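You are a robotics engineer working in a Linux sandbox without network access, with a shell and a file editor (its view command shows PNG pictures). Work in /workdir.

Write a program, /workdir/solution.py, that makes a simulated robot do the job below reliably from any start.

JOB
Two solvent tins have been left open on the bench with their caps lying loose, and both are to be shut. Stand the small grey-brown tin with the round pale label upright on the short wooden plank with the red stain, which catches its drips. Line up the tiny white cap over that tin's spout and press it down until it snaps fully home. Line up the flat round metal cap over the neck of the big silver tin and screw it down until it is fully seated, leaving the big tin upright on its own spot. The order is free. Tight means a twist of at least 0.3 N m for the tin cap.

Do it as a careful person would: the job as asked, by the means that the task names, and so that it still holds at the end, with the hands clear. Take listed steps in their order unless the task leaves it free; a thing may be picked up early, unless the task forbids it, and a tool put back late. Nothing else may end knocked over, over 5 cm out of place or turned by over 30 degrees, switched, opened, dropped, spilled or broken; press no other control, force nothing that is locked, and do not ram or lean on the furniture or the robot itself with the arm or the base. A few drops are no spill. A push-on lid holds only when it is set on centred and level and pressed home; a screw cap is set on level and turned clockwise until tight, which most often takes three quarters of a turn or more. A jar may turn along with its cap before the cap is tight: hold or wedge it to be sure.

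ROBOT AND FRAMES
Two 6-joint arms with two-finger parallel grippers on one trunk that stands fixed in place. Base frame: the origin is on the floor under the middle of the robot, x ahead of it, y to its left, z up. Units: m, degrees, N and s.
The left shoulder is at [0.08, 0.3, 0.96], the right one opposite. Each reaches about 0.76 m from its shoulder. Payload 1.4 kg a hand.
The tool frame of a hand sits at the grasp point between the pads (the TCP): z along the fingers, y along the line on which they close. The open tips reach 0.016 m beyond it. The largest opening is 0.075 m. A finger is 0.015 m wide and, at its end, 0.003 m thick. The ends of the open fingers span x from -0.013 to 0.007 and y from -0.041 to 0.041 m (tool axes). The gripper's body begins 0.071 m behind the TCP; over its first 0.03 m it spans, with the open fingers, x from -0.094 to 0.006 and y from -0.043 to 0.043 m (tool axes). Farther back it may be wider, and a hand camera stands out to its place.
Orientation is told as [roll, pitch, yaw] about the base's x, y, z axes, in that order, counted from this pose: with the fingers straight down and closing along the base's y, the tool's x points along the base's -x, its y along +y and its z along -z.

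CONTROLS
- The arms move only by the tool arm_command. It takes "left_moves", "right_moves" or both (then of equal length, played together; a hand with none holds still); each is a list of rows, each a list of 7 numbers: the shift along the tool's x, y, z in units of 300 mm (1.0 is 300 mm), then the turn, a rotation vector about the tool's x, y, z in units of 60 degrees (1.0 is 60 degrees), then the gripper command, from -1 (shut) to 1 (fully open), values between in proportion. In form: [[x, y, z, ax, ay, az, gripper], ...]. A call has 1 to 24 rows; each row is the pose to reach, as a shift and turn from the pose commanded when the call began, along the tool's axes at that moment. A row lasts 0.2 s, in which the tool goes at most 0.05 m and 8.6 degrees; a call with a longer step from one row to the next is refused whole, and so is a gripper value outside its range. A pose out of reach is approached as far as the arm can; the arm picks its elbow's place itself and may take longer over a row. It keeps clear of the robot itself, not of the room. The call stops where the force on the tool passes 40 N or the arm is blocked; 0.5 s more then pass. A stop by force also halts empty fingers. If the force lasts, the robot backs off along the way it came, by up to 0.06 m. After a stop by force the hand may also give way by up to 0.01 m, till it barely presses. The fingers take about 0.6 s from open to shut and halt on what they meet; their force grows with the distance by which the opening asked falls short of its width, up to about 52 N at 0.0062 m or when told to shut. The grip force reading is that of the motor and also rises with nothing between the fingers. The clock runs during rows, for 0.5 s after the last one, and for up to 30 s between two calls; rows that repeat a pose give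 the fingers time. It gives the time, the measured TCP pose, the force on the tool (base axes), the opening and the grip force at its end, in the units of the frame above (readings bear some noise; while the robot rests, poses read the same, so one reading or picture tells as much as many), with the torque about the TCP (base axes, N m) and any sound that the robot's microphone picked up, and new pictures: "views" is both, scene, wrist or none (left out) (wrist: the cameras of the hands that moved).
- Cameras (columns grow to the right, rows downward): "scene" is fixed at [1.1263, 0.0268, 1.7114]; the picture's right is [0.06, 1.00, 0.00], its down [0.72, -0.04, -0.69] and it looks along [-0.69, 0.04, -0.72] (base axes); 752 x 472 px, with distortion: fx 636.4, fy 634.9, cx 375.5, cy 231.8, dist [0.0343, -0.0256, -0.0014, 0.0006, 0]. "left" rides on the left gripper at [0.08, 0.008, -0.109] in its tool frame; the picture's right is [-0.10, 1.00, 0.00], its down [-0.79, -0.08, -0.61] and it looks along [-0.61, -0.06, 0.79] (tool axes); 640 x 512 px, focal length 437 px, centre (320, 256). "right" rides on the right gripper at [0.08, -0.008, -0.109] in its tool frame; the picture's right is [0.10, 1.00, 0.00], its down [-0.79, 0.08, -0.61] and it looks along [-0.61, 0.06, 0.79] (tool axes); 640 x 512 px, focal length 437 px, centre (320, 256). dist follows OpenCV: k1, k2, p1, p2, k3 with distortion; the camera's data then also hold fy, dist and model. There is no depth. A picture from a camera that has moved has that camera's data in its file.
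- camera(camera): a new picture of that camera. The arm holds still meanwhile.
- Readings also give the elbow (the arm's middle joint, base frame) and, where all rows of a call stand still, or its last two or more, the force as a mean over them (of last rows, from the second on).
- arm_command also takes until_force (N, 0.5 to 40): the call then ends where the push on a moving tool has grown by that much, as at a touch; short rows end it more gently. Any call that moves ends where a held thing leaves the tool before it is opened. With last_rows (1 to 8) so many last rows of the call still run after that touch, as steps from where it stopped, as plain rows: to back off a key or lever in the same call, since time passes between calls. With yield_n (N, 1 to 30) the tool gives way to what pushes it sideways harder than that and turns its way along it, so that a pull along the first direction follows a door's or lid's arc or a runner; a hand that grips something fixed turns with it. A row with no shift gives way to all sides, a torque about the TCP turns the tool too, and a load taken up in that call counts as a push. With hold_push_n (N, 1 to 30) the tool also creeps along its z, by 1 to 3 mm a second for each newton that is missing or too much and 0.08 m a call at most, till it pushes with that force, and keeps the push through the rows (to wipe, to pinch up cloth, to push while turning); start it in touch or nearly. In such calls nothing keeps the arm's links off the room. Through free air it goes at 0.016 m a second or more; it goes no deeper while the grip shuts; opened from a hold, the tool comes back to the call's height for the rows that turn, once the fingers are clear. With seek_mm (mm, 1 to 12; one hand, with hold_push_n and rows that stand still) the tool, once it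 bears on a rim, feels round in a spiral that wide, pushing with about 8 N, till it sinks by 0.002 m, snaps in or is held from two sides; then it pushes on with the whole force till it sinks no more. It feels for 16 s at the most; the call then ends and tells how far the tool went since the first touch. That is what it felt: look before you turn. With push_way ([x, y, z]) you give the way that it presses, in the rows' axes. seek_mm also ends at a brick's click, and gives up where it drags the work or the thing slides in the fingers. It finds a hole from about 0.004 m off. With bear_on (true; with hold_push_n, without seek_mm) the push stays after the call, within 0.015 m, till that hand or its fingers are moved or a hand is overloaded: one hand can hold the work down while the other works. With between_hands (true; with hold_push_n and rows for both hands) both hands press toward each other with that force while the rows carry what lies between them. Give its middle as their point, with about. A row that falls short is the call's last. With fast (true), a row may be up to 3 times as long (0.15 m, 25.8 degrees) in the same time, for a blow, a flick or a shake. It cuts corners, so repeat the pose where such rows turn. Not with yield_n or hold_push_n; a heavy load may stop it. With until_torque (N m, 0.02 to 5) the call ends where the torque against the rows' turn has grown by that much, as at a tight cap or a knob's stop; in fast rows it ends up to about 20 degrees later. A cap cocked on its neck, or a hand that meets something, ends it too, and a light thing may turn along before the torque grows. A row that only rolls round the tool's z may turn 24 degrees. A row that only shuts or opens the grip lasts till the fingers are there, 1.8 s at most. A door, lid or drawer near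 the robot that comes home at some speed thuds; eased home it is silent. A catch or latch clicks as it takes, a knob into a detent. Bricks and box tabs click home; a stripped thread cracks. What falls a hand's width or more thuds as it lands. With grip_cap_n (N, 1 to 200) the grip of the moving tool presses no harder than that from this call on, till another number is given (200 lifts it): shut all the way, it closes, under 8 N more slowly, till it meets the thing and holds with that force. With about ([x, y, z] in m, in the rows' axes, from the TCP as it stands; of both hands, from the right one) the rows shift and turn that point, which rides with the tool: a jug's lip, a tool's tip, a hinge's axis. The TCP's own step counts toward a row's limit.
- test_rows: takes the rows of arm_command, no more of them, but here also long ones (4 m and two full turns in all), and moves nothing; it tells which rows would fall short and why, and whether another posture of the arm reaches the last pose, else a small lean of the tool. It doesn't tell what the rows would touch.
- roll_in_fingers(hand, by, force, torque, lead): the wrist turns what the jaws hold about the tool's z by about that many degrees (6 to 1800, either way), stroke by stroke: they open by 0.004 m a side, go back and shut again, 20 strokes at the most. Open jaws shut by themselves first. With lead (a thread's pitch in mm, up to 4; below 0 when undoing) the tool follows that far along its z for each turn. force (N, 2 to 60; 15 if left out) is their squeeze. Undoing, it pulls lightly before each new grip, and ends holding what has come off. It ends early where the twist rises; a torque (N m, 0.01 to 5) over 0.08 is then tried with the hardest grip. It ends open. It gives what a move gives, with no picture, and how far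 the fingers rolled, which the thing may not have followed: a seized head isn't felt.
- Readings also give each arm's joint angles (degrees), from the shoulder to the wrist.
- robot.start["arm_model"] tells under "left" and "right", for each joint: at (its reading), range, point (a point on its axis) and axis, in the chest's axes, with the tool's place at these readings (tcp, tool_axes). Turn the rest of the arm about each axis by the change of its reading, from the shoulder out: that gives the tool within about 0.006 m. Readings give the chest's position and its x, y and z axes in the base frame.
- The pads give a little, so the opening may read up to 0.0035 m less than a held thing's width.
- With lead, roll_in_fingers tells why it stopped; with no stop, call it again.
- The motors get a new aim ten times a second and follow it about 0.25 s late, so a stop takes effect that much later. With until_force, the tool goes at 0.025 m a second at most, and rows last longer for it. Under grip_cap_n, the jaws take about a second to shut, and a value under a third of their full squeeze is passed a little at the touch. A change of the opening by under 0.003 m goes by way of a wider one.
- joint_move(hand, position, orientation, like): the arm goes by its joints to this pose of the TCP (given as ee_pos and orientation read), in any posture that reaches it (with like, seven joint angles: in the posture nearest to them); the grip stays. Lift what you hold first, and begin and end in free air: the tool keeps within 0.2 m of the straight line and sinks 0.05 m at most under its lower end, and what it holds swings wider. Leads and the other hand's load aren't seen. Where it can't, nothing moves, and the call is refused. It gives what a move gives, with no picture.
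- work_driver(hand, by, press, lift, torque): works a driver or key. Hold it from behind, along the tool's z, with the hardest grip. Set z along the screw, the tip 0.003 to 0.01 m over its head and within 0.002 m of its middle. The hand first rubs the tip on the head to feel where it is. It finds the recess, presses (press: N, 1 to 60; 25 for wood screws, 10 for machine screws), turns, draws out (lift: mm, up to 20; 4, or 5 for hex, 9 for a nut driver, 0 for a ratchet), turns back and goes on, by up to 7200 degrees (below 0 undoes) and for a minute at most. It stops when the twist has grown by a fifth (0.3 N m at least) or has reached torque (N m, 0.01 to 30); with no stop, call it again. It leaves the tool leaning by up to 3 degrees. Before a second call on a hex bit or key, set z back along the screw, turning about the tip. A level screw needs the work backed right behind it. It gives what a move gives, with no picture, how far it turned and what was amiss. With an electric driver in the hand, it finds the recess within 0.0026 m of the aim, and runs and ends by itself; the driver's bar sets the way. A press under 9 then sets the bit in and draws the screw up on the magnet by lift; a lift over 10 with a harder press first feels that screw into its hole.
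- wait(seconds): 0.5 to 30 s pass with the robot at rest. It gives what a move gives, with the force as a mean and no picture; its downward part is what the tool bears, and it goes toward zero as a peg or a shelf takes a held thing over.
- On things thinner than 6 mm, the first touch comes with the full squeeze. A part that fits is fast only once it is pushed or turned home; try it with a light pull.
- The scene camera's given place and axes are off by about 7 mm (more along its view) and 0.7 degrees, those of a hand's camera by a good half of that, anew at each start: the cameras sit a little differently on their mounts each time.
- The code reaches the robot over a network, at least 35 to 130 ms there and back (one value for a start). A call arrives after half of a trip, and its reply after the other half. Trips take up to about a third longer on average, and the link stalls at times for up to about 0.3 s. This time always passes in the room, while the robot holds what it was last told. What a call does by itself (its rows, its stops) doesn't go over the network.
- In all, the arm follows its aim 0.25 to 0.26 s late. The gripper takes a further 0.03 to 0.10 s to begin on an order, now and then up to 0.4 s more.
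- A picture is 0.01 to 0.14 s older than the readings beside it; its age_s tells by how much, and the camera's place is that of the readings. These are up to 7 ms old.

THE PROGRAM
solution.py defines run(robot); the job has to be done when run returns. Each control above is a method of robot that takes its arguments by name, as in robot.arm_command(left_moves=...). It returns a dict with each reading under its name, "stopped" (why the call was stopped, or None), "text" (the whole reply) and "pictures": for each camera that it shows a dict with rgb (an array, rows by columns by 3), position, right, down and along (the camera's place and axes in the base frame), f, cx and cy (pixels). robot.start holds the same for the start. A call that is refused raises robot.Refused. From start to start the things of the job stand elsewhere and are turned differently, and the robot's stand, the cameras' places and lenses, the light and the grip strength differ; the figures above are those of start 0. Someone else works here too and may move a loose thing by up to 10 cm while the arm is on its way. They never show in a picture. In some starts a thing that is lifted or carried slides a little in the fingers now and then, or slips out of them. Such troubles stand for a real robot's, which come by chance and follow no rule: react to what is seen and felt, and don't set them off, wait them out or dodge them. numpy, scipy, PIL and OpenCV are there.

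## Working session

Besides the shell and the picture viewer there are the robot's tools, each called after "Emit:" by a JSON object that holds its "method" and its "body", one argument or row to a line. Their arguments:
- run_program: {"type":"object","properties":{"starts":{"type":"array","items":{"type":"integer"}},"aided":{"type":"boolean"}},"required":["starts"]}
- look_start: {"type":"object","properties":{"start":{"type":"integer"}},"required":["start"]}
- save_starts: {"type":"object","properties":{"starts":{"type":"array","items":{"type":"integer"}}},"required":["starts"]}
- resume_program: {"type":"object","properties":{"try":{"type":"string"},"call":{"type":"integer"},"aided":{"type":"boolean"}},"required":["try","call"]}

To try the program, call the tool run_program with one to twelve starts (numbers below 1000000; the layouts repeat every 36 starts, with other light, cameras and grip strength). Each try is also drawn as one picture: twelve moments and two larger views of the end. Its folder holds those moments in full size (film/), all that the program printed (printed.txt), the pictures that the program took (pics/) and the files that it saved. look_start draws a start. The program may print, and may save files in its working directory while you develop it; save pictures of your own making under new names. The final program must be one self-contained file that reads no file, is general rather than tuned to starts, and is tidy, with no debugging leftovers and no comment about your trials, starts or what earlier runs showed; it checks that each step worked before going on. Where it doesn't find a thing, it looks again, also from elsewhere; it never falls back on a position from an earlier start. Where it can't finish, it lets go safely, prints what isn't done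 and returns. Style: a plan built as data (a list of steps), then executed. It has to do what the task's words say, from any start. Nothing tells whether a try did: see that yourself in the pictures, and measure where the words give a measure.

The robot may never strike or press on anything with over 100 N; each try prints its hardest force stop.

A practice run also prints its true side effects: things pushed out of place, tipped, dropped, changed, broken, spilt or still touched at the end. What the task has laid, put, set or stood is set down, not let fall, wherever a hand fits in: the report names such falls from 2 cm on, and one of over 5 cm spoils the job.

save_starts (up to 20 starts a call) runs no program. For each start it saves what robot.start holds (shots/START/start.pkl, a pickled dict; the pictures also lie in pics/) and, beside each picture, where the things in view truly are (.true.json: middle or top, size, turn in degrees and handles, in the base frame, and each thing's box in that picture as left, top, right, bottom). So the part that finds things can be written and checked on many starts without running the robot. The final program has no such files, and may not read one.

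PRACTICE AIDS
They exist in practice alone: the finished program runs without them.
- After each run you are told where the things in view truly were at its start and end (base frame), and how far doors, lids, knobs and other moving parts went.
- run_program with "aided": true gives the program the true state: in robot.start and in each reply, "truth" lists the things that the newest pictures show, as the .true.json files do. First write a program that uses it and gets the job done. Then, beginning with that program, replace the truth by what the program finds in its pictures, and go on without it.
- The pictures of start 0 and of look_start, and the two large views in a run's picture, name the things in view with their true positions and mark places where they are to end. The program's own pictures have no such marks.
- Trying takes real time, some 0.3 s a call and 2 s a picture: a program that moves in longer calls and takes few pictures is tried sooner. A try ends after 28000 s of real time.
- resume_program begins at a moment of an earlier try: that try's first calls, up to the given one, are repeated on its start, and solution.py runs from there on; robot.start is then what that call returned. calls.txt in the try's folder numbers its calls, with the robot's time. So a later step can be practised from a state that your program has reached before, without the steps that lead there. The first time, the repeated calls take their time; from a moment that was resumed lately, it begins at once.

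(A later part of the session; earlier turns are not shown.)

```bash
cd /workdir; cat src/h_steps.py
```

```text
# ---------------------------------------------------------------- setting a cap on

HOVER = 0.003  # from a cap's foot to the mouth while they are lined up
TRAVEL = {"white cap": 0.0115, "metal cap": 0.006}  # how far a cap slips freely over its mouth
SWINGING_JOINTS = np.array([True, False, False, False, True, False])
YAWS = (0, 10, -10, 20, -20, 30, -30)


def on_tin(job, name):
    """Whether a cap sits over its tin's mouth."""
    if name not in job.things or TIN_OF[name] not in job.things:
        return False
    miss = job.things[name].place - mouth_of(job.things[TIN_OF[name]]).place
    return np.hypot(*miss[:2]) < 0.005 and -0.017 < miss[2] < -0.003


def cap_grip(job, name):
    """A hand and a pose that take a cap from where it lies and hold it level over its tin, or None."""
    point, top = job.things[name].place + CAP_PINCH[name] * UP, mouth_of(job.things[TIN_OF[name]]).place
    for pitch in range(40, 80, 3):
        for arm in sorted(job.arms, key=lambda arm: np.linalg.norm(top - arm_root(arm.hand))):
            if job.allows(arm, pinch(top + 0.018 * UP, outward(arm, top), pitch), 0.03, (TIN_OF[name],)):
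                for yaw in YAWS:
                    pose = pinch(point, outward(arm, point) + yaw, pitch)
                    if can_take(job, arm, pose, name, ["bench", "plank"]):
                        return arm, pose
    return None


def move_cap_aside(job, name):
    """Lay a cap next to the bench's edge, well clear of the tins, where a hand can take it at any pitch."""
    cap, tin = job.things[name], job.things[TIN_OF[name]]
    point = cap.place + CAP_PINCH[name] * UP
    others = [thing for thing in job.things.values() if thing is not cap]
    spots = [np.array([job.edge + 0.045, tin.place[1] + aside, job.bench])
             for aside in np.outer(np.arange(0.13, 0.3, 0.03), [1, -1]).ravel() * np.sign(tin.place[1])]
    for spot, pitch, arm, yaw in product(spots, range(35, 75, 4), job.arms, YAWS):
        start = pinch(point, outward(arm, point) + yaw, pitch)
        end = pinch(spot + CAP_PINCH[name] * UP, outward(arm, spot), pitch)
        if (all(thing.depth(spot + 0.005 * UP) < -0.05 for thing in others) and np.linalg.norm(spot - cap.place) > 0.04
                and all(can_take(job, arm, pose, name, ["bench", "plank", tin.name]) for pose in (start, end))):
            pick_up(job, arm, name, start)
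            return set_down(job, arm, moved(end, arm.taken_at[0] - start[0]))
    raise Trouble(f"no hand can take the {name}")


def cap_offset(job, arm):
    """From the top of the mouth to the foot of the held cap, as the two hands' cameras see it."""
    own, other = arm.look(), job.other(arm).look()
    cap = arm.carried()
    tin = job.things[TIN_OF[cap.name]]
    caps = [match(cap.at(cap.place - 0.002 * UP), own.whole(), (0.002, 0.005))]
    caps.append(match(caps[0], job.unhidden(other, loads=False), (0.003, 0.0015)))
    views = [job.unhidden(view) for view in (own, other)]
    tops = [match(Thing(tin.name, [tin.parts[0], tin.parts[-1]], tin.place, tin.axes), view, (0.003, 0.002)) for view in views]
    for name, fits in (cap.name, caps), (tin.name, tops):
        if np.mean([fit.support for fit in fits]) < 0.25:
            raise Trouble(f"the {name} is not where it should be")
    ways = np.array([across_sight(view, cap.place) for view in views])

    def combined(shifts):
        return np.linalg.lstsq(np.vstack(ways), np.einsum("vij,vj->vi", ways, shifts).ravel(), rcond=None)[0]

    job.things[tin.name] = tin.at(tin.place + 0.5 * combined([top.place - tin.place for top in tops]) * [1, 1, 0])
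    return combined([seen.place - match(mouth_of(top), view, (0.001, 0.001)).place for seen, top, view in zip(caps, tops, views)])


def line_up(arm, offset, share):
    """Take a share of an offset out, always coming down on the new place from the same side. The joints that swing
    the arm stick and slip, so a small sideways shift is made by rolling the hand."""
    place, axes = arm.goal
    shift, sideways, keep = share * (HOVER * UP - offset), axes[:, 1], NO_JOINTS
    roll = -(shift @ sideways) / (arm.held.place[0] + TCP_FROM_WRIST[0])
    if abs(np.arcsin(sideways[2])) + abs(roll) < 0.045:
        rolled, keep = turn(-roll * axes[:, 2]) @ axes, SWINGING_JOINTS
        place, axes = place + (rolled - axes) @ TCP_FROM_WRIST, rolled
        shift = shift - sideways * (shift @ sideways)
    else:
        level = aim(yaw_of(arm.goal), np.degrees(np.arccos(-axes[2, 2])))
        place, axes = place + (axes - level) @ arm.held.place, level
    arm.line(place + shift + 0.005 * UP + 0.003 * heading(yaw_of(arm.goal)), axes, 0.15, keep=keep)
    arm.line(place + shift, speed=0.08, keep=SWINGING_JOINTS)


def set_cap_on(job, name):
    """Take a cap, line it up over its tin's mouth and lower it until it has sunk over the mouth."""
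    arm, pose = cap_grip(job, name)
    pick_up(job, arm, name, pose)
    top = mouth_of(job.things[TIN_OF[name]]).place
    axes = rz(outward(arm, top) - yaw_of(pose)) @ pose[1]
    job.travel(arm, [(top + 0.015 * UP - axes @ arm.held.place, axes)])
    job.watch(job.other(arm), top, axes[:, 1])
    job.confirm(job.other(arm), TIN_OF[name])
    offset = cap_offset(job, arm)
    for attempt in range(20):
        line_up(arm, offset, 0.7 if attempt else 1.0)
        offset = cap_offset(job, arm)
        if np.hypot(*offset[:2]) > min(0.0007 + 0.00005 * attempt, 0.0012):
            continue
        touch = arm.pose()[0][2] - offset[2]
        arm.shift(-(offset[2] + TRAVEL[name] + 0.003) * UP, 0.07, free=False, keep=SWINGING_JOINTS)
        if arm.pose()[0][2] < touch - 0.57 * TRAVEL[name]:
            return arm
        arm.shift((HOVER + TRAVEL[name] + 0.003) * UP, 0.15, keep=SWINGING_JOINTS)
        offset = cap_offset(job, arm)
    raise Trouble(f"the {name} does not go over the mouth")


def leave_on_tin(job, arm, name):
    """Stop pressing and let go of a cap on its tin."""
    arm.follow([arm.goal], free=False)
    arm.held, job.things[name] = None, seated(name, job.things[TIN_OF[name]])
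    release(job, arm, GRIPS[name].opening)


def cap_poses(job, arm, name, pitch, yaws):
    """Those of some yaws at which a hand can work on a cap that sits on its tin, each with its pose."""
    point = job.things[name].place + CAP_PINCH[name] * UP
    poses = {yaw: pinch(point, outward(arm, point) + yaw, pitch) for yaw in yaws}
    return {yaw: pose for yaw, pose in poses.items() if can_take(job, arm, pose, name, [TIN_OF[name]])}


def snap_white_cap(job):
    name = "white cap"
    if on_tin(job, name):
        choices = [(arm, pose) for pitch in range(35, 85, 5) for arm in job.arms
                   for pose in cap_poses(job, arm, name, pitch, [0]).values()]
        if not choices:
            raise Trouble("no hand reaches the white cap")
        arm, pose = choices[0]
        move_in(job, arm, name, pose)
        grasp(arm, name)
    else:
        arm = set_cap_on(job, name)
    job.rig.sounds.clear()
    for force in range(5, 26, 4):
        arm.press(force)
        if job.snapped:
            break
        job.snapped = any("snap" in sound or "click" in sound for sound in job.rig.sounds)
    leave_on_tin(job, arm, name)
    if not job.snapped:
        raise Trouble("the white cap did not snap")


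def set_metal_cap_on(job):
    arm = set_cap_on(job, "metal cap")
    arm.follow([arm.goal], force=3, keep=SWINGING_JOINTS)
    leave_on_tin(job, arm, "metal cap")


# ---------------------------------------------------------------- the small tin and the plank

def tin_on_plank(job):
    if "small tin" not in job.things or "plank" not in job.things:
        return False
    plank = job.things["plank"]
    return (np.abs((job.things["small tin"].place - plank.point([0, 0, PLANK_TOP])) @ plank.axes) < [0.03, 0.012, 0.006]).all()


def poses_on_plank(job, arm, pose, foot):
    """Poses that stand a tin, whose foot is at `foot` while the hand is in `pose`, on the middle of the plank."""
    middle = job.things["plank"].point([0, 0, PLANK_TOP])
    for yaw in YAWS:
        swing = rz(outward(arm, middle) + yaw - yaw_of(pose))
        there = middle + swing @ (pose[0] - foot), swing @ pose[1]
        if all(job.allows(arm, moved(there, up * UP), WIDEST, ["plank", "small tin"]) for up in (0, 0.02)):
            yield there


def choose_tin_grip(job):
    tin = job.things["small tin"]
    for skew_by, height, pitch, arm in product((0, 10, 20), (0.06, 0.08, 0.097), range(45, 95, 5), job.arms):
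        off = wrap(bearing(tin.axes[:, 1]) - outward(arm, tin.place), 180)
        yaw = outward(arm, tin.place) + off - np.clip(off, -skew_by, skew_by)
        pose = pinch(tin.place + height * UP + 0.005 * heading(yaw), yaw, pitch)
        if (can_take(job, arm, pose, "small tin") and job.allows(arm, moved(pose, LIFT * UP), WIDEST, ["small tin", "white cap"])
                and next(poses_on_plank(job, arm, pose, tin.place), None)):
            return arm, pose
    raise Trouble("no hand can take the small tin to the plank")


def stand_tin_on_plank(job):
    arm, pose = choose_tin_grip(job)
    capped, helper = on_tin(job, "white cap"), job.other(arm)
    pick_up(job, arm, "small tin", pose)
    if capped:
        del job.things["white cap"]
    pose = next(poses_on_plank(job, arm, arm.goal, arm.goal[0] + arm.goal[1] @ arm.held.place), None)
    if pose is None:
        raise Trouble("the plank is out of reach")
    job.travel(arm, [moved(pose, 0.02 * UP)])
    job.watch(helper, job.things["plank"].place + 0.05 * UP, pose[1][:, 1])
    job.confirm(helper, "plank")
    set_down(job, arm, pose)
    if capped:
        job.things["white cap"] = seated("white cap", job.things["small tin"])


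# ---------------------------------------------------------------- the big tin

TIGHT = 0.52  # twist as the wrist reads it, about 0.1 N m of its own friction included
TIN_WEIGHT = 5.0  # taken off the bench while the big tin is slid
FOOT_LAG = 0.004  # by which its foot then trails the hand


def hands_for_screwing(job):
    """The arm nearer to the big tin, which turns the cap, and the other one, which holds the tin."""
    return sorted(job.arms, key=lambda arm: np.linalg.norm(job.things["big tin"].place - arm_root(arm.hand)))


def holding_pose(job, spare):
    """A pose in which the one hand pinches the end of the big tin and leaves the other room to turn the cap, or None."""
    tin = job.things["big tin"]
    then = job.supposing(seated("metal cap", tin))
    arm, holder = hands_for_screwing(then)
    for skew_by, height, pitch, end in product((0, 10), (0.125, 0.11), (60, 70, 78, 85), (-1, 1)):
        off = wrap(bearing(-end * tin.axes[:, 0]) - outward(holder, tin.place))
        yaw = outward(holder, tin.place) + off - np.clip(off, -skew_by, skew_by)
        holder.goal, holder.opening = pinch(tin.point([0.024 * end, 0, height]), yaw, pitch), GRIPS["big tin"].width
        if can_take(job, holder, holder.goal, "big tin", spare=spare) and any(
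                len(cap_poses(then, arm, "metal cap", slope, (40 + spare, 10 - 1.5 * spare))) == 2 for slope in range(45, 90, 5)):
            return holder.goal
    return None


def slide_poses(job, arm, part, there):
    """The first and last pose of a hand that slides the big tin by its neck or cap, or None."""
    tin = job.things["big tin"]
    local = [NECK_OFFSET, 0, BIG_TOP + (0.0035 if part == "neck" else 0.005)]
    swing = wrap(bearing(there.axes[:, 0]) - bearing(tin.axes[:, 0]))
    for pitch, yaw in product(range(45, 90, 5), YAWS):
        yaw += outward(arm, tin.place)
        start, end = pinch(tin.point(local), yaw, pitch), pinch(there.point(local), yaw + swing, pitch)
        if margin(arm.joints_for(end)) > 7 and can_take(job, arm, start, part, ["big tin"], 7):
            return start, end
    return None


def slide_big_tin(job, there):
    """Slide the big tin along the bench by its neck or cap, with most of its weight in the hand."""
    arm, part = hands_for_screwing(job)[0], "metal cap" if on_tin(job, "metal cap") else "neck"
    poses = slide_poses(job, arm, part, there)
    if poses is None or part == "metal cap" and not job.tight:
        raise Trouble("the big tin cannot be slid there")
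    start, end = poses[0], moved(poses[1], FOOT_LAG * unit((there.place - job.things["big tin"].place) * [1, 1, 0]))
    move_in(job, arm, part, start)
    grasp(arm, part)
    arm.follow([moved(start, 0.002 * UP)], force=-TIN_WEIGHT)
    arm.line(*moved(end, 0.002 * UP), speed=0.15, force=-TIN_WEIGHT)
    arm.shift((end[0] - arm.pose()[0]) * [1, 1, 0], 0.1, force=-TIN_WEIGHT)
    arm.follow([(np.r_[arm.pose()[0][:2], end[0][2]], end[1])], free=False)
    job.things["big tin"] = there
    if part == "metal cap":
        job.things[part] = seated(part, there)
    release(job, arm, GRIPS[part].opening)


def way_is_free(job, there):
    """Whether the big tin passes the other things as it slides to a place."""
    tin = job.things["big tin"]
    others = [thing for thing in job.things.values() if thing is not tin and thing.place[2] < job.bench + 0.1]
    rim = np.array([[x, y, 0.005] for x in np.linspace(-0.048, 0.048, 7) for y in (-0.027, 0, 0.027)])
    way = np.vstack([tin.at(*pose).point(rim) for pose in straight((tin.place, tin.axes), (there.place, there.axes), 0.3)])
    return way[-len(rim):, 0].min() > job.edge + 0.03 and all(thing.depth(way).max() < -0.012 for thing in others)


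def big_tin_in_reach(job):
    return job.tight or "big tin" in job.things and holding_pose(job, 2 if on_tin(job, "metal cap") else 5) is not None


def bring_big_tin_near(job):
    tin, side = job.things["big tin"], SIDE[hands_for_screwing(job)[1].hand]
    moves = [] if on_tin(job, "metal cap") else product(np.arange(0, 0.11, 0.015), np.arange(0, 0.13, 0.015), (0, 12, 22))
    for back, over, swing in sorted(moves, key=lambda move: np.hypot(*move[:2]) + 0.001 * move[2]):
        there = tin.at(tin.place + [-back, side * over, 0], rz(side * swing) @ tin.axes)
        then = job.supposing(there)
        if way_is_free(job, there) and holding_pose(then, 11) and cap_grip(then, "metal cap"):
            return slide_big_tin(job, there)
    return move_cap_aside(job, "metal cap")


def choose_stroke(job, arm):
    """The pitch and the first and last yaw of a wide clockwise stroke on the metal cap."""
    strokes = []
    for pitch in range(40, 90, 5):
        yaws = cap_poses(job, arm, "metal cap", pitch, range(-45, 50, 5))
        for first in yaws:
            last = next(yaw for yaw in range(first, -60, -5) if yaw - 5 not in yaws)
            strokes.append((first - last - 0.8 * pitch, pitch, first, last))
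    if not strokes or max(strokes)[2] - max(strokes)[3] < 20:
        raise Trouble(f"the {arm.hand} hand has no room to turn the metal cap")
    return max(strokes)[1:]


def screw(job, arm):
    """Turn the metal cap clockwise, stroke by stroke, until it keeps resisting with the twist that is asked."""
    name = "metal cap"
    pitch, first, last = choose_stroke(job, arm)

    def pose(yaw):
        point = job.things[name].place + CAP_PINCH[name] * UP
        return pinch(point, outward(arm, point) + yaw, pitch)

    move_in(job, arm, name, pose(first))
    twists = [0.0] * 3
    for _ in range(int(720 / (first - last))):
        grasp(arm, name)
        yaw = first
        while yaw > last and np.mean(twists[-3:]) < TIGHT:
            yaw = max(yaw - (10 if twists[-1] < TIGHT / 2 else 3), last)
            arm.line(*pose(yaw), speed=0.6, force=4)
            twists.append(arm.twist)
        arm.follow([arm.goal], free=False)
        if np.mean(twists[-3:]) >= TIGHT:
            return release(job, arm, GRIPS[name].opening)
        arm.open_to(GRIPS[name].opening)
        arm.follow([pose(back) for back in np.linspace(last, first, 16)], 0.9)
        job.confirm(arm, name, strict=False)
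        arm.line(*pose(first))
    raise Trouble("the metal cap turns without getting tight")


def tighten_metal_cap(job):
    arm, holder = hands_for_screwing(job)
    move_in(job, holder, "big tin", holding_pose(job, 5) or holding_pose(job, 2))
    grasp(holder, "big tin")
    screw(job, arm)
    job.tight = True
    release(job, holder, WIDEST)


def tin_on_its_spot(job):
    if "big tin" not in job.things:
        return False
    tin = job.things["big tin"]
    return (np.linalg.norm(tin.place - job.spot.place) < 0.012
            and abs(wrap(bearing(tin.axes[:, 0]) - bearing(job.spot.axes[:, 0]))) < 10)


def return_big_tin(job):
    slide_big_tin(job, job.spot)
```

```bash
cd /workdir; cat src/i_main.py src/g_grip.py
```

```text
# ---------------------------------------------------------------- the plan

class Job(Room):
    """The room, with what has been heard and felt of the work so far."""

    def __init__(self, robot):
        super().__init__(robot)
        self.snapped = self.tight = False
        self.spot = None


def seen(*names):
    return lambda job: all(name in job.things for name in names)


def cap_at_hand(name):
    return lambda job: name in job.things and TIN_OF[name] in job.things and (on_tin(job, name) or bool(cap_grip(job, name)))


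def white_cap_home(job):
    return job.snapped and on_tin(job, "white cap")


def metal_cap_on(job):
    return on_tin(job, "metal cap")


def metal_cap_tight(job):
    return job.tight and metal_cap_on(job)


Step = namedtuple("Step", "name ready action done")
PLAN = [
    Step("lay the white cap where a hand can take it to its tin",
         seen("white cap", "small tin"), partial(move_cap_aside, name="white cap"), cap_at_hand("white cap")),
    Step("press the white cap home on the small tin",
         cap_at_hand("white cap"), snap_white_cap, white_cap_home),
    Step("stand the small tin on the plank",
         seen("small tin", "plank"), stand_tin_on_plank, tin_on_plank),
    Step("bring the big tin within reach of both hands",
         seen("metal cap", "big tin"), bring_big_tin_near, big_tin_in_reach),
    Step("lay the metal cap where a hand can take it to its tin",
         seen("metal cap", "big tin"), partial(move_cap_aside, name="metal cap"), cap_at_hand("metal cap")),
    Step("set the metal cap on the big tin's neck",
         lambda job: cap_at_hand("metal cap")(job) and big_tin_in_reach(job), set_metal_cap_on, metal_cap_on),
    Step("screw the metal cap tight",
         lambda job: metal_cap_on(job) and big_tin_in_reach(job), tighten_metal_cap, metal_cap_tight),
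    Step("leave the big tin on its own spot",
         seen("big tin"), return_big_tin, tin_on_its_spot),
]
ATTEMPTS = 6


def carry_out(job):
    """Do the first step that is still open, look at what came of it, and so on."""
    attempts = Counter()
    while True:
        step = next((step for step in PLAN if attempts[step] < ATTEMPTS and not step.done(job) and step.ready(job)), None)
        if step is None:
            return
        attempts[step] += 1
        try:
            step.action(job)
        except Trouble as trouble:
            print(f"Trouble with '{step.name}': {trouble}.")
            let_go(job)
        job.look_round()


def run(robot):
    job = Job(robot)
    try:
        job.raise_arms()
        job.look_round()
        job.spot = job.things.get("big tin")
        carry_out(job)
    except Trouble as trouble:
        print(f"Cannot go on: {trouble}.")
    for step in PLAN:
        if not step.done(job):
            print(f"Not done: {step.name}.")


# ---------------------------------------------------------------- taking hold and letting go

Grip = namedtuple("Grip", "width opening force")
GRIPS = {"white cap": Grip(0.013, 0.04, 25), "metal cap": Grip(0.031, 0.055, 60), "neck": Grip(NECK_WIDTH, 0.05, 60),
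         "small tin": Grip(0.046, WIDEST, 25), "big tin": Grip(0.052, WIDEST, 40)}
LIFT = 0.02
CAP_PINCH = {"white cap": 0.005, "metal cap": 0.0035}  # height of the fingertips over a cap's foot


def pinch(point, yaw, pitch):
    """The tool pose with the fingertips as low as a point and the pads on the upright line through it."""
    axes = aim(yaw, pitch)
    return point - np.r_[(axes @ PAD)[:2], (axes @ TIP)[2]], axes


def moved(pose, by):
    return pose[0] + by, pose[1]


def yaw_of(pose):
    return bearing(pose[1][:, 1]) - 90


def standoff(room, pose):
    """Where a hand stands before it moves in on a pose: above it at the bench, else behind it."""
    low = pose[0][2] < room.bench + 0.045
    return moved(pose, (0.045 if low else 0.008) * UP - (0.025 if low else 0.055) * heading(yaw_of(pose)))


def owner(part):
    return "big tin" if part == "neck" else part


def can_take(room, arm, pose, part, near=(), spare=4):
    opening, name = GRIPS[part].opening, owner(part)
    return (room.allows(arm, pose, opening, (name, *near), spare=spare) and margin(arm.joints_for(moved(pose, LIFT * UP))) > 0
            and room.allows(arm, standoff(room, pose), opening, (name,), spare=spare - 2))


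def move_in(room, arm, part, pose):
    """Bring the open fingers round a thing, looking on the way whether it is still there."""
    name = owner(part)
    arm.open_to(GRIPS[part].opening)
    room.travel(arm, [standoff(room, pose)])
    pose = moved(pose, room.confirm(arm, name, room.things[name].place[2] < room.bench + 0.05))
    away = standoff(room, pose)[0] - pose[0]
    arm.line(pose[0] + (0.02 * UP if away[2] > 0.02 else 0.55 * away), speed=0.4)
    pose = moved(pose, room.confirm(arm, name, strict=False))
    arm.line(*pose, speed=0.2)
    arm.settle()


def grasp(arm, name):
    arm.shut(GRIPS[name].force)
    if abs((arm.opening + 0.001) / GRIPS[name].width - 1) > 0.05 + 0.0015 / GRIPS[name].width:
        raise Trouble(f"the fingers missed the {name}")


def pick_up(room, arm, name, pose):
    move_in(room, arm, name, pose)
    grasp(arm, name)
    thing, (place, axes) = room.things.pop(name), arm.pose()
    arm.hold(thing.at(thing.place - axes[:, 1] * (axes[:, 1] @ (thing.place - place))))
    arm.taken_at = arm.goal
    arm.shift(LIFT * UP, 0.25)


def release(room, arm, opening):
    """Open the fingers and draw them back."""
    if arm.held is not None:
        room.things[arm.held.name], arm.held = arm.carried(), None
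    arm.open_to(opening)
    arm.line(standoff(room, arm.goal)[0], speed=0.25, free=False)


def set_down(room, arm, pose):
    """Lower a thing until it stands. If it has slid down in the fingers, the arm gives way by that much."""
    room.travel(arm, [moved(pose, 0.02 * UP)])
    arm.settle(0.003, 0.003)
    arm.line(pose[0] - 0.003 * UP, speed=0.1, free=False)
    arm.hold(arm.carried(pose))
    release(room, arm, GRIPS[arm.held.name].opening)


def let_go(room):
    """After trouble: set down what a hand still carries, and free both hands."""
    for arm in room.arms:
        if arm.held is not None and arm.opening > 0.004:
            try:
                arm.shift(0.02 * UP, 0.25, free=False)
                set_down(room, arm, arm.taken_at)
                continue
            except Trouble as trouble:
                print(f"Trouble setting a thing down: {trouble}.")
        if arm.opening < 0.004:
            arm.held = None
        if np.linalg.norm(arm.pose()[0] - mirrored(arm.hand, *REST)[0]) > 0.03:
            arm.follow([arm.goal], free=False)
            release(room, arm, arm.opening + 0.025)
```

```bash
cd /workdir; cat src/e_arm.py src/f_survey.py
```

```text
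# ---------------------------------------------------------------- moving the arms

STIFFNESS = np.array([80.0, 80.0, 80.0, 10.0, 10.0, 10.0])  # N m per radian of lag at each joint
FRICTION_LAG = np.array([0.2, 0.6, 0.35, 0.42, 0.3, 0.3])  # degrees that a moving joint trails its command
STILL = np.array([0.04, 0.05, 0.05, 0.08, 0.1, 0.1])  # changes of a joint too small to ask for
STEADY_LAG, BRIEF_LAG = 8.0, 21.0  # degrees of lag that a joint bears for long, and for a moment
NO_JOINTS = np.zeros(6, bool)
WIDEST = 0.075


class Trouble(Exception):
    """A step did not go as planned."""


def between(start, end, share):
    """The pose at a share of the straight way between two poses."""
    return (start[0] + share * (end[0] - start[0]),
            turn(share * np.radians(turn_of(end[1] @ start[1].T))) @ start[1])


def row_count(start, end):
    """How many rows the way between two poses takes at nearly the highest speed."""
    return max(np.linalg.norm(end[0] - start[0]) / 0.033, np.linalg.norm(turn_of(end[1] @ start[1].T)) / 6.5)


def straight(start, end, speed):
    count = int(row_count(start, end) / speed) + 1
    return [between(start, end, (k + 1) / count) for k in range(count)]


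def told_camera(picture):
    axes = np.array([picture["right"], picture["down"], picture["along"]]).T
    return np.array(picture["position"]), Rotation.from_matrix(axes).as_matrix()


class Arm:
    """One arm, told where to go in true poses. Its commands lead the joints by the lag learnt for each direction."""

    def __init__(self, rig, hand):
        self.rig, self.hand = rig, hand
        self.q, self.slack = np.zeros(6), np.zeros(6)
        self.read(rig.robot.start)
        self.command, self.grip, self.held = self.q, 1.0, None
        self.way = np.ones(6, int)
        self.lag = np.array([-FRICTION_LAG, FRICTION_LAG])
        self.goal = self.pose()
        place, axes = forward(hand, self.q)[:2]
        eye, eye_axes = told_camera(rig.robot.start["pictures"][hand])
        self.told_mount = (place - eye) @ eye_axes, eye_axes.T @ axes

    def read(self, reply):
        roll, pitch, yaw = reply[self.hand + "_orientation"]
        self.set_joints(reply[self.hand + "_ee_pos"], rz(yaw) @ ry(pitch) @ rx(roll) @ FINGERS_DOWN)
        self.opening = reply[self.hand + "_grip_width"]
        self.twist = reply[self.hand + "_wrist_torque"][2]
        self.posture = reply[self.hand + "_joint angles"]

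    def set_joints(self, place, axes):
        q = inverse(self.hand, place, axes)
        self.q, self.slack = q, np.clip(self.slack + (q - self.q) / np.maximum(BACKLASH, 0.07), -1, 1)

    def pose(self):
        return self.rig.calibration.true_pose(self.hand, self.q, self.slack)

    def joints_for(self, pose):
        return self.rig.calibration.joints_for(self.hand, pose)

    def pressing(self, q, force, most=STEADY_LAG):
        """The lag at each joint with which the fingertips press down with a force, as far as the wrist bears it."""
        place, axes = forward(self.hand, q)[:2]
        lag = -np.degrees(force * jacobian(self.hand, q, place + axes @ PAD)[2] / STIFFNESS)
        return lag / max(1.0, np.abs(lag).max() / most)

    def commands(self, path, speed, force=0.0):
        """A command for each row along a list of true poses."""
        wanted = [self.joints_for(pose) for pose in path]
        if min(margin(q) for q in wanted) < -3:
            raise Trouble(f"the {self.hand} arm does not reach there")
        here = self.q - BACKLASH * self.slack
        last_moved, commands = here, []
        for start, end in zip([here] + wanted, wanted):
            length = max(row_count(forward(self.hand, start), forward(self.hand, end)), np.abs(end - start).max() / 6)
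            for q in np.linspace(start, end, int(length / speed) + 2)[1:]:
                moving = np.abs(q - last_moved) > STILL
                self.way, last_moved = np.where(moving, q > last_moved, self.way), np.where(moving, q, last_moved)
                lead = BACKLASH * (2 * self.way - 1) + self.lag[self.way, range(6)]
                commands.append(q + lead + (self.pressing(q, force) if force else 0))
        self.goal = path[-1]
        return commands

    def rows(self, commands):
        place, axes = forward(self.hand, self.command)[:2]
        poses = [forward(self.hand, q)[:2] for q in commands]
        return [np.r_[(to - place) @ axes / 0.3, turn_of(axes.T @ to_axes) / 60, self.grip].tolist()
                for to, to_axes in poses]

    def follow(self, path, speed=0.5, free=True, force=0.0, keep=NO_JOINTS):
        """Go through true poses, pressing down with `force` and leaving the joints in `keep` as they are.
        After a move that meets nothing, the lag of the joints is learnt."""
        before = self.joints_for(self.pose())
        self.rig.play({self: [np.where(keep, self.command, q) for q in self.commands(path, speed, force)]})
        if free and not force:
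            moved = (np.abs(self.joints_for(self.goal) - before) > STILL) & ~keep
            lag = np.clip(self.command - self.q, -2.5 * FRICTION_LAG, 2.5 * FRICTION_LAG)
            self.lag[self.way, range(6)] += 0.3 * moved * (lag - self.lag[self.way, range(6)])

    def line(self, place, axes=None, speed=0.5, **how):
        end = np.asarray(place, float), self.goal[1] if axes is None else axes
        self.follow(straight(self.goal, end, speed), 2 * speed, **how)

    def shift(self, by, speed=0.5, **how):
        self.line(self.goal[0] + by, speed=speed, **how)

    def settle(self, across=0.0015, height=0.0015):
        for _ in range(3):
            miss = self.pose()[0] - self.goal[0]
            if np.hypot(*miss[:2]) < across and abs(miss[2]) < height:
                break
            self.follow([self.goal])

    def press(self, force):
        """Press down for a moment."""
        lag = self.pressing(self.q, force, BRIEF_LAG)
        self.rig.play({self: [self.command + share * lag for share in (0.25, 0.5, 1, 1, 0.5, 0)]})

    def open_to(self, width):
        self.grip = 2 * min(width, WIDEST) / WIDEST - 1
        self.rig.play({self: [self.command]})

    def shut(self, force):
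        self.grip = -1.0
        self.rig.play({self: [self.command] * 4}, grip_cap_n=force)

    def carried(self, pose=None):
        """The thing in the hand, where it is now or with the hand in some other pose."""
        place, axes = pose or self.pose()
        return self.held.at(place + axes @ self.held.place, axes @ self.held.axes)

    def hold(self, thing):
        place, axes = self.pose()
        self.held = thing.at((thing.place - place) @ axes, axes.T @ thing.axes)

    def look(self):
        picture = self.rig.robot.camera(camera=self.hand)["pictures"][self.hand]
        eye, eye_axes = told_camera(picture)
        self.set_joints(eye + eye_axes @ self.told_mount[0], eye_axes @ self.told_mount[1])
        view = View(self.hand, picture, self.q, self.slack, self.opening)
        self.rig.calibration.register(view)
        return view

    def anchor(self, q):
        """Go to joint angles by a call that names the pose outright, so that the command is known again."""
        place, axes = forward(self.hand, q)[:2]
        self.command = q
        self.rig.call(self.rig.robot.joint_move, hand=self.hand, position=place.tolist(), like=self.posture,
                      orientation=Rotation.from_matrix(axes @ FINGERS_DOWN).as_euler("xyz", degrees=True).tolist())
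        self.goal = self.pose()


class Rig:
    """The robot with its two arms."""

    def __init__(self, robot):
        self.robot = robot
        self.calibration = Calibration()
        self.sounds = []
        self.arms = {hand: Arm(self, hand) for hand in SIDE}

    def call(self, control, **arguments):
        try:
            reply = control(**arguments)
        except self.robot.Refused as refusal:
            raise Trouble(f"a move was refused: {refusal}") from refusal
        for arm in self.arms.values():
            arm.read(reply)
        self.sounds += [line for line in reply["text"].splitlines() if line.startswith("heard")]
        return reply

    def play(self, commands, **options):
        """Run commands on one arm or on both at once, with rows put in where a step would be too long."""
        paths = {}
        for arm, path in commands.items():
            paths[arm] = [q for start, end in zip([arm.command] + path, path) for q in np.linspace(
                start, end, int(0.8 * row_count(forward(arm.hand, start), forward(arm.hand, end))) + 2)[1:]]
        length = max(len(path) for path in paths.values())
        for first in range(0, length, 24):
            parts = {arm: (path + path[-1:] * length)[first:min(first + 24, length)] for arm, path in paths.items()}
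            moves = {arm.hand + "_moves": arm.rows(part) for arm, part in parts.items()}
            for arm, part in parts.items():
                arm.command = part[-1]
            stopped = self.call(self.robot.arm_command, views="none", **moves, **options)["stopped"]
            if stopped:
                for arm in paths:
                    arm.anchor(arm.q)
                raise Trouble(f"a move was stopped: {stopped}")


# ---------------------------------------------------------------- the room

# Poses of the left hand (x, y, z, yaw, pitch, roll); the right hand mirrors them.
REST = (0.30, 0.32, 1.10, 0, 30, 0)
SURVEY = np.array([(0.36, 0.33, 1.07, -40, 50, -30), (0.37, 0.31, 1.07, -35, 35, -80), (0.38, 0.13, 1.15, -65, 40, -80),
                   (0.46, 0.21, 1.14, 0, 35, -60), (0.29, 0.15, 1.14, 5, 40, 0), (0.43, 0.22, 1.14, 25, 50, 80),
                   (0.54, 0.13, 1.19, -30, 50, 80), (0.49, 0.20, 1.20, -20, 40, 80), (0.46, 0.40, 1.16, -20, 50, 80)])
ELSEWHERE = np.array([0, 0.05, 0, 10, 0, 0])
LEAST_SUPPORT = {"white cap": 0.5, "metal cap": 0.45, "plank": 0.5, "big tin": 0.42, "small tin": 0.33}  # in one picture

# The hand as balls in the tool frame (x, y, z, radius); a finger's y counts from its pad.
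FINGER_BALLS = np.array([[x, y, z, radius] for xs, y, z, radius in [
    ((0.002, -0.01), 0.0015, 0.012, 0.004), ((0.001, -0.019), 0.003, 0.0, 0.006),
    ((0.0, -0.016, -0.032), 0.004, -0.017, 0.008), ((-0.003, -0.026, -0.05), 0.008, -0.037, 0.011),
    ((-0.004, -0.032, -0.06, -0.088), 0.016, -0.063, 0.016)] for x in xs])
BODY_BALLS = np.array([[x, y, -0.085, 0.028] for x in (-0.02, -0.07) for y in (-0.022, 0.022)] + [
    [-0.044, 0, -0.125, 0.047], [-0.044, 0, -0.17, 0.045], [0.04, 0, -0.115, 0.022], [0.085, 0, -0.116, 0.027]])
DETOURS = [None, (0.0, 0.05), (0.06, 0.0), (0.05, 0.08), (0.03, 0.2), (0.14, 0.12), (0.1, 0.25)]  # back, up


def mirrored(hand, x, y, z, yaw, pitch, roll):
    side = SIDE[hand]
    return np.array([x, side * y, z]), aim(side * yaw, pitch, side * roll)


def outward(arm, point):
    """The bearing of a point from an arm's root."""
    return bearing(point - arm_root(arm.hand))


def balls_of(arm, pose, opening):
    """Centres and radii of the balls that stand for an arm, and which of them are fingers or load."""
    tips = [(FINGER_BALLS + [0, opening / 2, 0, 0]) * [1, side, 1, 1] for side in (-1, 1)]
    if arm.held is not None:
        tips += [np.r_[arm.held.point([0, 0, height]), 0.027] for height in np.arange(0.027, arm.held.parts[0].top, 0.03)]
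    balls = np.vstack(tips + [BODY_BALLS])
    joints = forward(arm.hand, inverse(arm.hand, *pose))[2]
    links = np.vstack([np.linspace(joints[2], joints[3], 6), (joints[3] + joints[4]) / 2])
    centres = np.vstack([pose[0] + balls[:, :3] @ pose[1].T, links])
    return centres, np.r_[balls[:, 3], [0.042] * len(links)], np.arange(len(centres)) < len(balls) - len(BODY_BALLS)


class Room:
    """What is known of the bench and the things on it, and how the arms get about among them."""

    def __init__(self, robot):
        self.rig = Rig(robot)
        self.arms = list(self.rig.arms.values())
        self.things, self.doubted = {}, []
        self.bench = self.edge = None

    def other(self, arm):
        return self.arms[arm.hand == self.arms[0].hand]

    def supposing(self, *things):
        """The same room with some things elsewhere."""
        room = copy.copy(self)
        room.things = {**self.things, **{thing.name: thing for thing in things}}
        room.arms = [copy.copy(arm) for arm in self.arms]
        return room

    def gap(self, arm, pose, opening=None, near=()):
        """The least clearance of an arm in a pose. Its fingers may touch what `near` names."""
        centres, radii, fingers = balls_of(arm, pose, arm.opening if opening is None else opening)
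        gaps = {name: -thing.depth(centres) for name, thing in self.things.items()}
        gaps["bench"] = np.maximum(self.edge - centres[:, 0], centres[:, 2] - self.bench)
        other = self.other(arm)
        other_centres, other_radii, _ = balls_of(other, other.goal, other.opening)
        gaps["arm"] = (np.linalg.norm(centres[:, None] - other_centres, axis=2) - other_radii).min(1) - 0.01
        return min((gap - radii)[~fingers if name in near else slice(None)].min() for name, gap in gaps.items())

    def allows(self, arm, pose, opening=None, near=(), gap=0.006, spare=4):
        """Whether an arm reaches a pose with degrees to spare at each joint, and clear of the room."""
        return margin(arm.joints_for(pose)) > spare and self.gap(arm, pose, opening, near) > gap

    def route(self, arm, goal, berth=0.025):
        """The shortest path to a pose, out of a few, that gives the room a berth, or None.
        A load is carried in straight lines."""
        start = arm.goal

        def detour(pose, step):
            if step is None:
                return []
            place = pose[0] - step[0] * heading(outward(arm, pose[0])) + step[1] * UP
            return [(np.minimum(place, [1, 1, self.bench + 0.27]), pose[1])]

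        def leg(first, last):
            if arm.held is not None:
                return straight(first, last, 0.6)
            count = len(straight(first, last, 0.6))
            return [self.rig.calibration.true_pose(arm.hand, q, 0.0)
                    for q in np.linspace(arm.joints_for(first), arm.joints_for(last), count + 1)[1:]]

        ends = [(pose[0], self.gap(arm, pose)) for pose in (start, goal)]

        def clear(pose):
            needed = min([berth] + [min(gap, 0.5 * gap) + 0.15 * np.linalg.norm(pose[0] - place) for place, gap in ends])
            return self.allows(arm, pose, gap=needed - 0.001, spare=-2)

        ways = [[start] + detour(start, leave) + detour(goal, arrive) + [goal] for leave, arrive in product(DETOURS, repeat=2)]
        for way in sorted(ways, key=lambda way: np.linalg.norm(np.diff([place for place, _ in way], axis=0), axis=1).sum()):
            if all(clear(pose) for pose in way[1:-1]):
                path = [pose for first, last in zip(way, way[1:]) for pose in leg(first, last)]
                if all(clear(pose) for pose in path):
                    return path
        return None

    def travel(self, arm, goals):
        """Go to the first of some poses to which there is a clear way."""
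        path = next(filter(None, (self.route(arm, goal, berth) for goal in goals for berth in (0.025, 0.011))), None)
        if path is None:
            raise Trouble(f"the {arm.hand} arm has no clear way")
        arm.follow(path, 0.8 if arm.held is None else 0.5)

    def rest(self):
        """Bring both arms back to their resting poses, the one with a clear way first."""
        away = [arm for arm in self.arms if np.linalg.norm(arm.pose()[0] - mirrored(arm.hand, *REST)[0]) > 0.03]
        if len(away) == 2 and self.route(away[0], mirrored(away[0].hand, *REST)) is None:
            away.reverse()
        for arm in away:
            self.travel(arm, [mirrored(arm.hand, *REST)])
            arm.anchor(arm.command)
            arm.open_to(WIDEST)

    def raise_arms(self):
        for arm in self.arms:
            arm.shift([-0.02, 0, 0.12], 0.7, free=False)
            arm.anchor(inverse(arm.hand, *mirrored(arm.hand, *REST)))

    def survey(self, tour):
        """Pictures from both hands along a tour of poses above the bench."""
        views = []
        for stop in list(tour) + [REST]:
            poses = {arm: mirrored(arm.hand, *stop) for arm in self.arms}
            if all(margin(arm.joints_for(pose)) > -2 for arm, pose in poses.items()):
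                self.rig.play({arm: arm.commands([pose] * 2, 1.0) for arm, pose in poses.items()})
                views += [arm.look() for arm in self.arms if stop is not REST]
        return views

    def look_round(self):
        """Find all the things; where one is missing, look again from elsewhere."""
        views, expected = [], self.things
        tours = [SURVEY] if self.bench is None else [SURVEY[::2], SURVEY[1::2]]
        self.rest()
        for tour in tours + [SURVEY + ELSEWHERE]:
            views += self.survey(tour)
            if self.bench is None and self.rig.calibration.fit(views):
                self.bench = self.rig.calibration.bench
                self.edge = bench_edge(views, self.bench)
                for arm in self.arms:
                    arm.goal = arm.pose()
            if self.bench is not None:
                self.things = find_things(views, self.bench, expected)
            if len(self.things) == len(THINGS):
                break

    def confirm(self, arm, name, strict=True):
        """Look whether a thing is still in its place, and take over its sideways shift.
        A doubt about a place is raised once: if the thing is then found there again, it is there."""
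        view, thing = self.unhidden(arm.look()), self.things[name]
        seen = match(thing, view, (0.004, 0.0025))
        if seen.support < (LEAST_SUPPORT[name] if strict else 0.2):
            if all(np.linalg.norm(thing.place - place) > 0.005 for place in self.doubted):
                self.doubted.append(thing.place)
                raise Trouble(f"the {name} is not where it was seen")
        level = across_sight(view, thing.place)[0]
        shift = level * (level @ (seen.place - thing.place))
        self.things[name] = thing.at(thing.place + shift)
        return shift

    def unhidden(self, view, loads=True):
        """A picture without what the other hand's nearer finger, or a thing in a hand, hides."""
        solids = []
        for arm in self.arms:
            place, axes = arm.pose()
            if arm.hand != view.hand:
                side = np.sign((view.eye - place) @ axes[:, 1])
                solids += [place + part @ axes.T for part in finger_parts(arm.opening, side)]
            if loads and arm.held is not None:
                solids.append(arm.carried().outline(view.eye)[0])
        return view.behind([corners for corners in solids if view.project(corners)[1].min() > 0.02])

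    def viewpoints(self, arm, point, sideways):
        """Poses that bring a hand's camera close to a point, to see it as nearly along `sideways` as it can."""
        offset, mount = self.rig.calibration.mount(arm.hand)
        side = SIDE[arm.hand]
        level = bearing(-sideways * np.sign(sideways[1]) * side)
        places = product((0, 12, 24, 36, 48, 60), (0.21, 0.24, 0.27, 0.3, 0.34, 0.38, 0.43, 0.5), (14, 24))
        for askew, distance, dip in sorted(places, key=lambda p: p[1] / np.cos(np.radians(p[0])) + 0.002 * p[2]):
            axes = rz(level + side * askew) @ ry(dip)
            eye, upside_down = point - distance * axes[:, 0], axes[:, [1, 2, 0]]
            sight = np.linspace(eye, point - 0.08 * axes[:, 0], 20)
            if any(thing.depth(sight).max() > -0.015 for thing in self.things.values()):
                continue
            for roll, (pan, tilt) in product((0, -45, 45, -80, 80), ((0, 15), (16, 15), (-16, 15), (0, 3))):
                tool = upside_down @ rz(side * roll) @ ry(pan) @ rx(-tilt) @ mount.T
                if self.allows(arm, (eye - tool @ offset, tool), gap=0.02):
                    yield eye - tool @ offset, tool
                    break

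    def watch(self, arm, point, sideways):
        self.travel(arm, self.viewpoints(arm, point, sideways))
```

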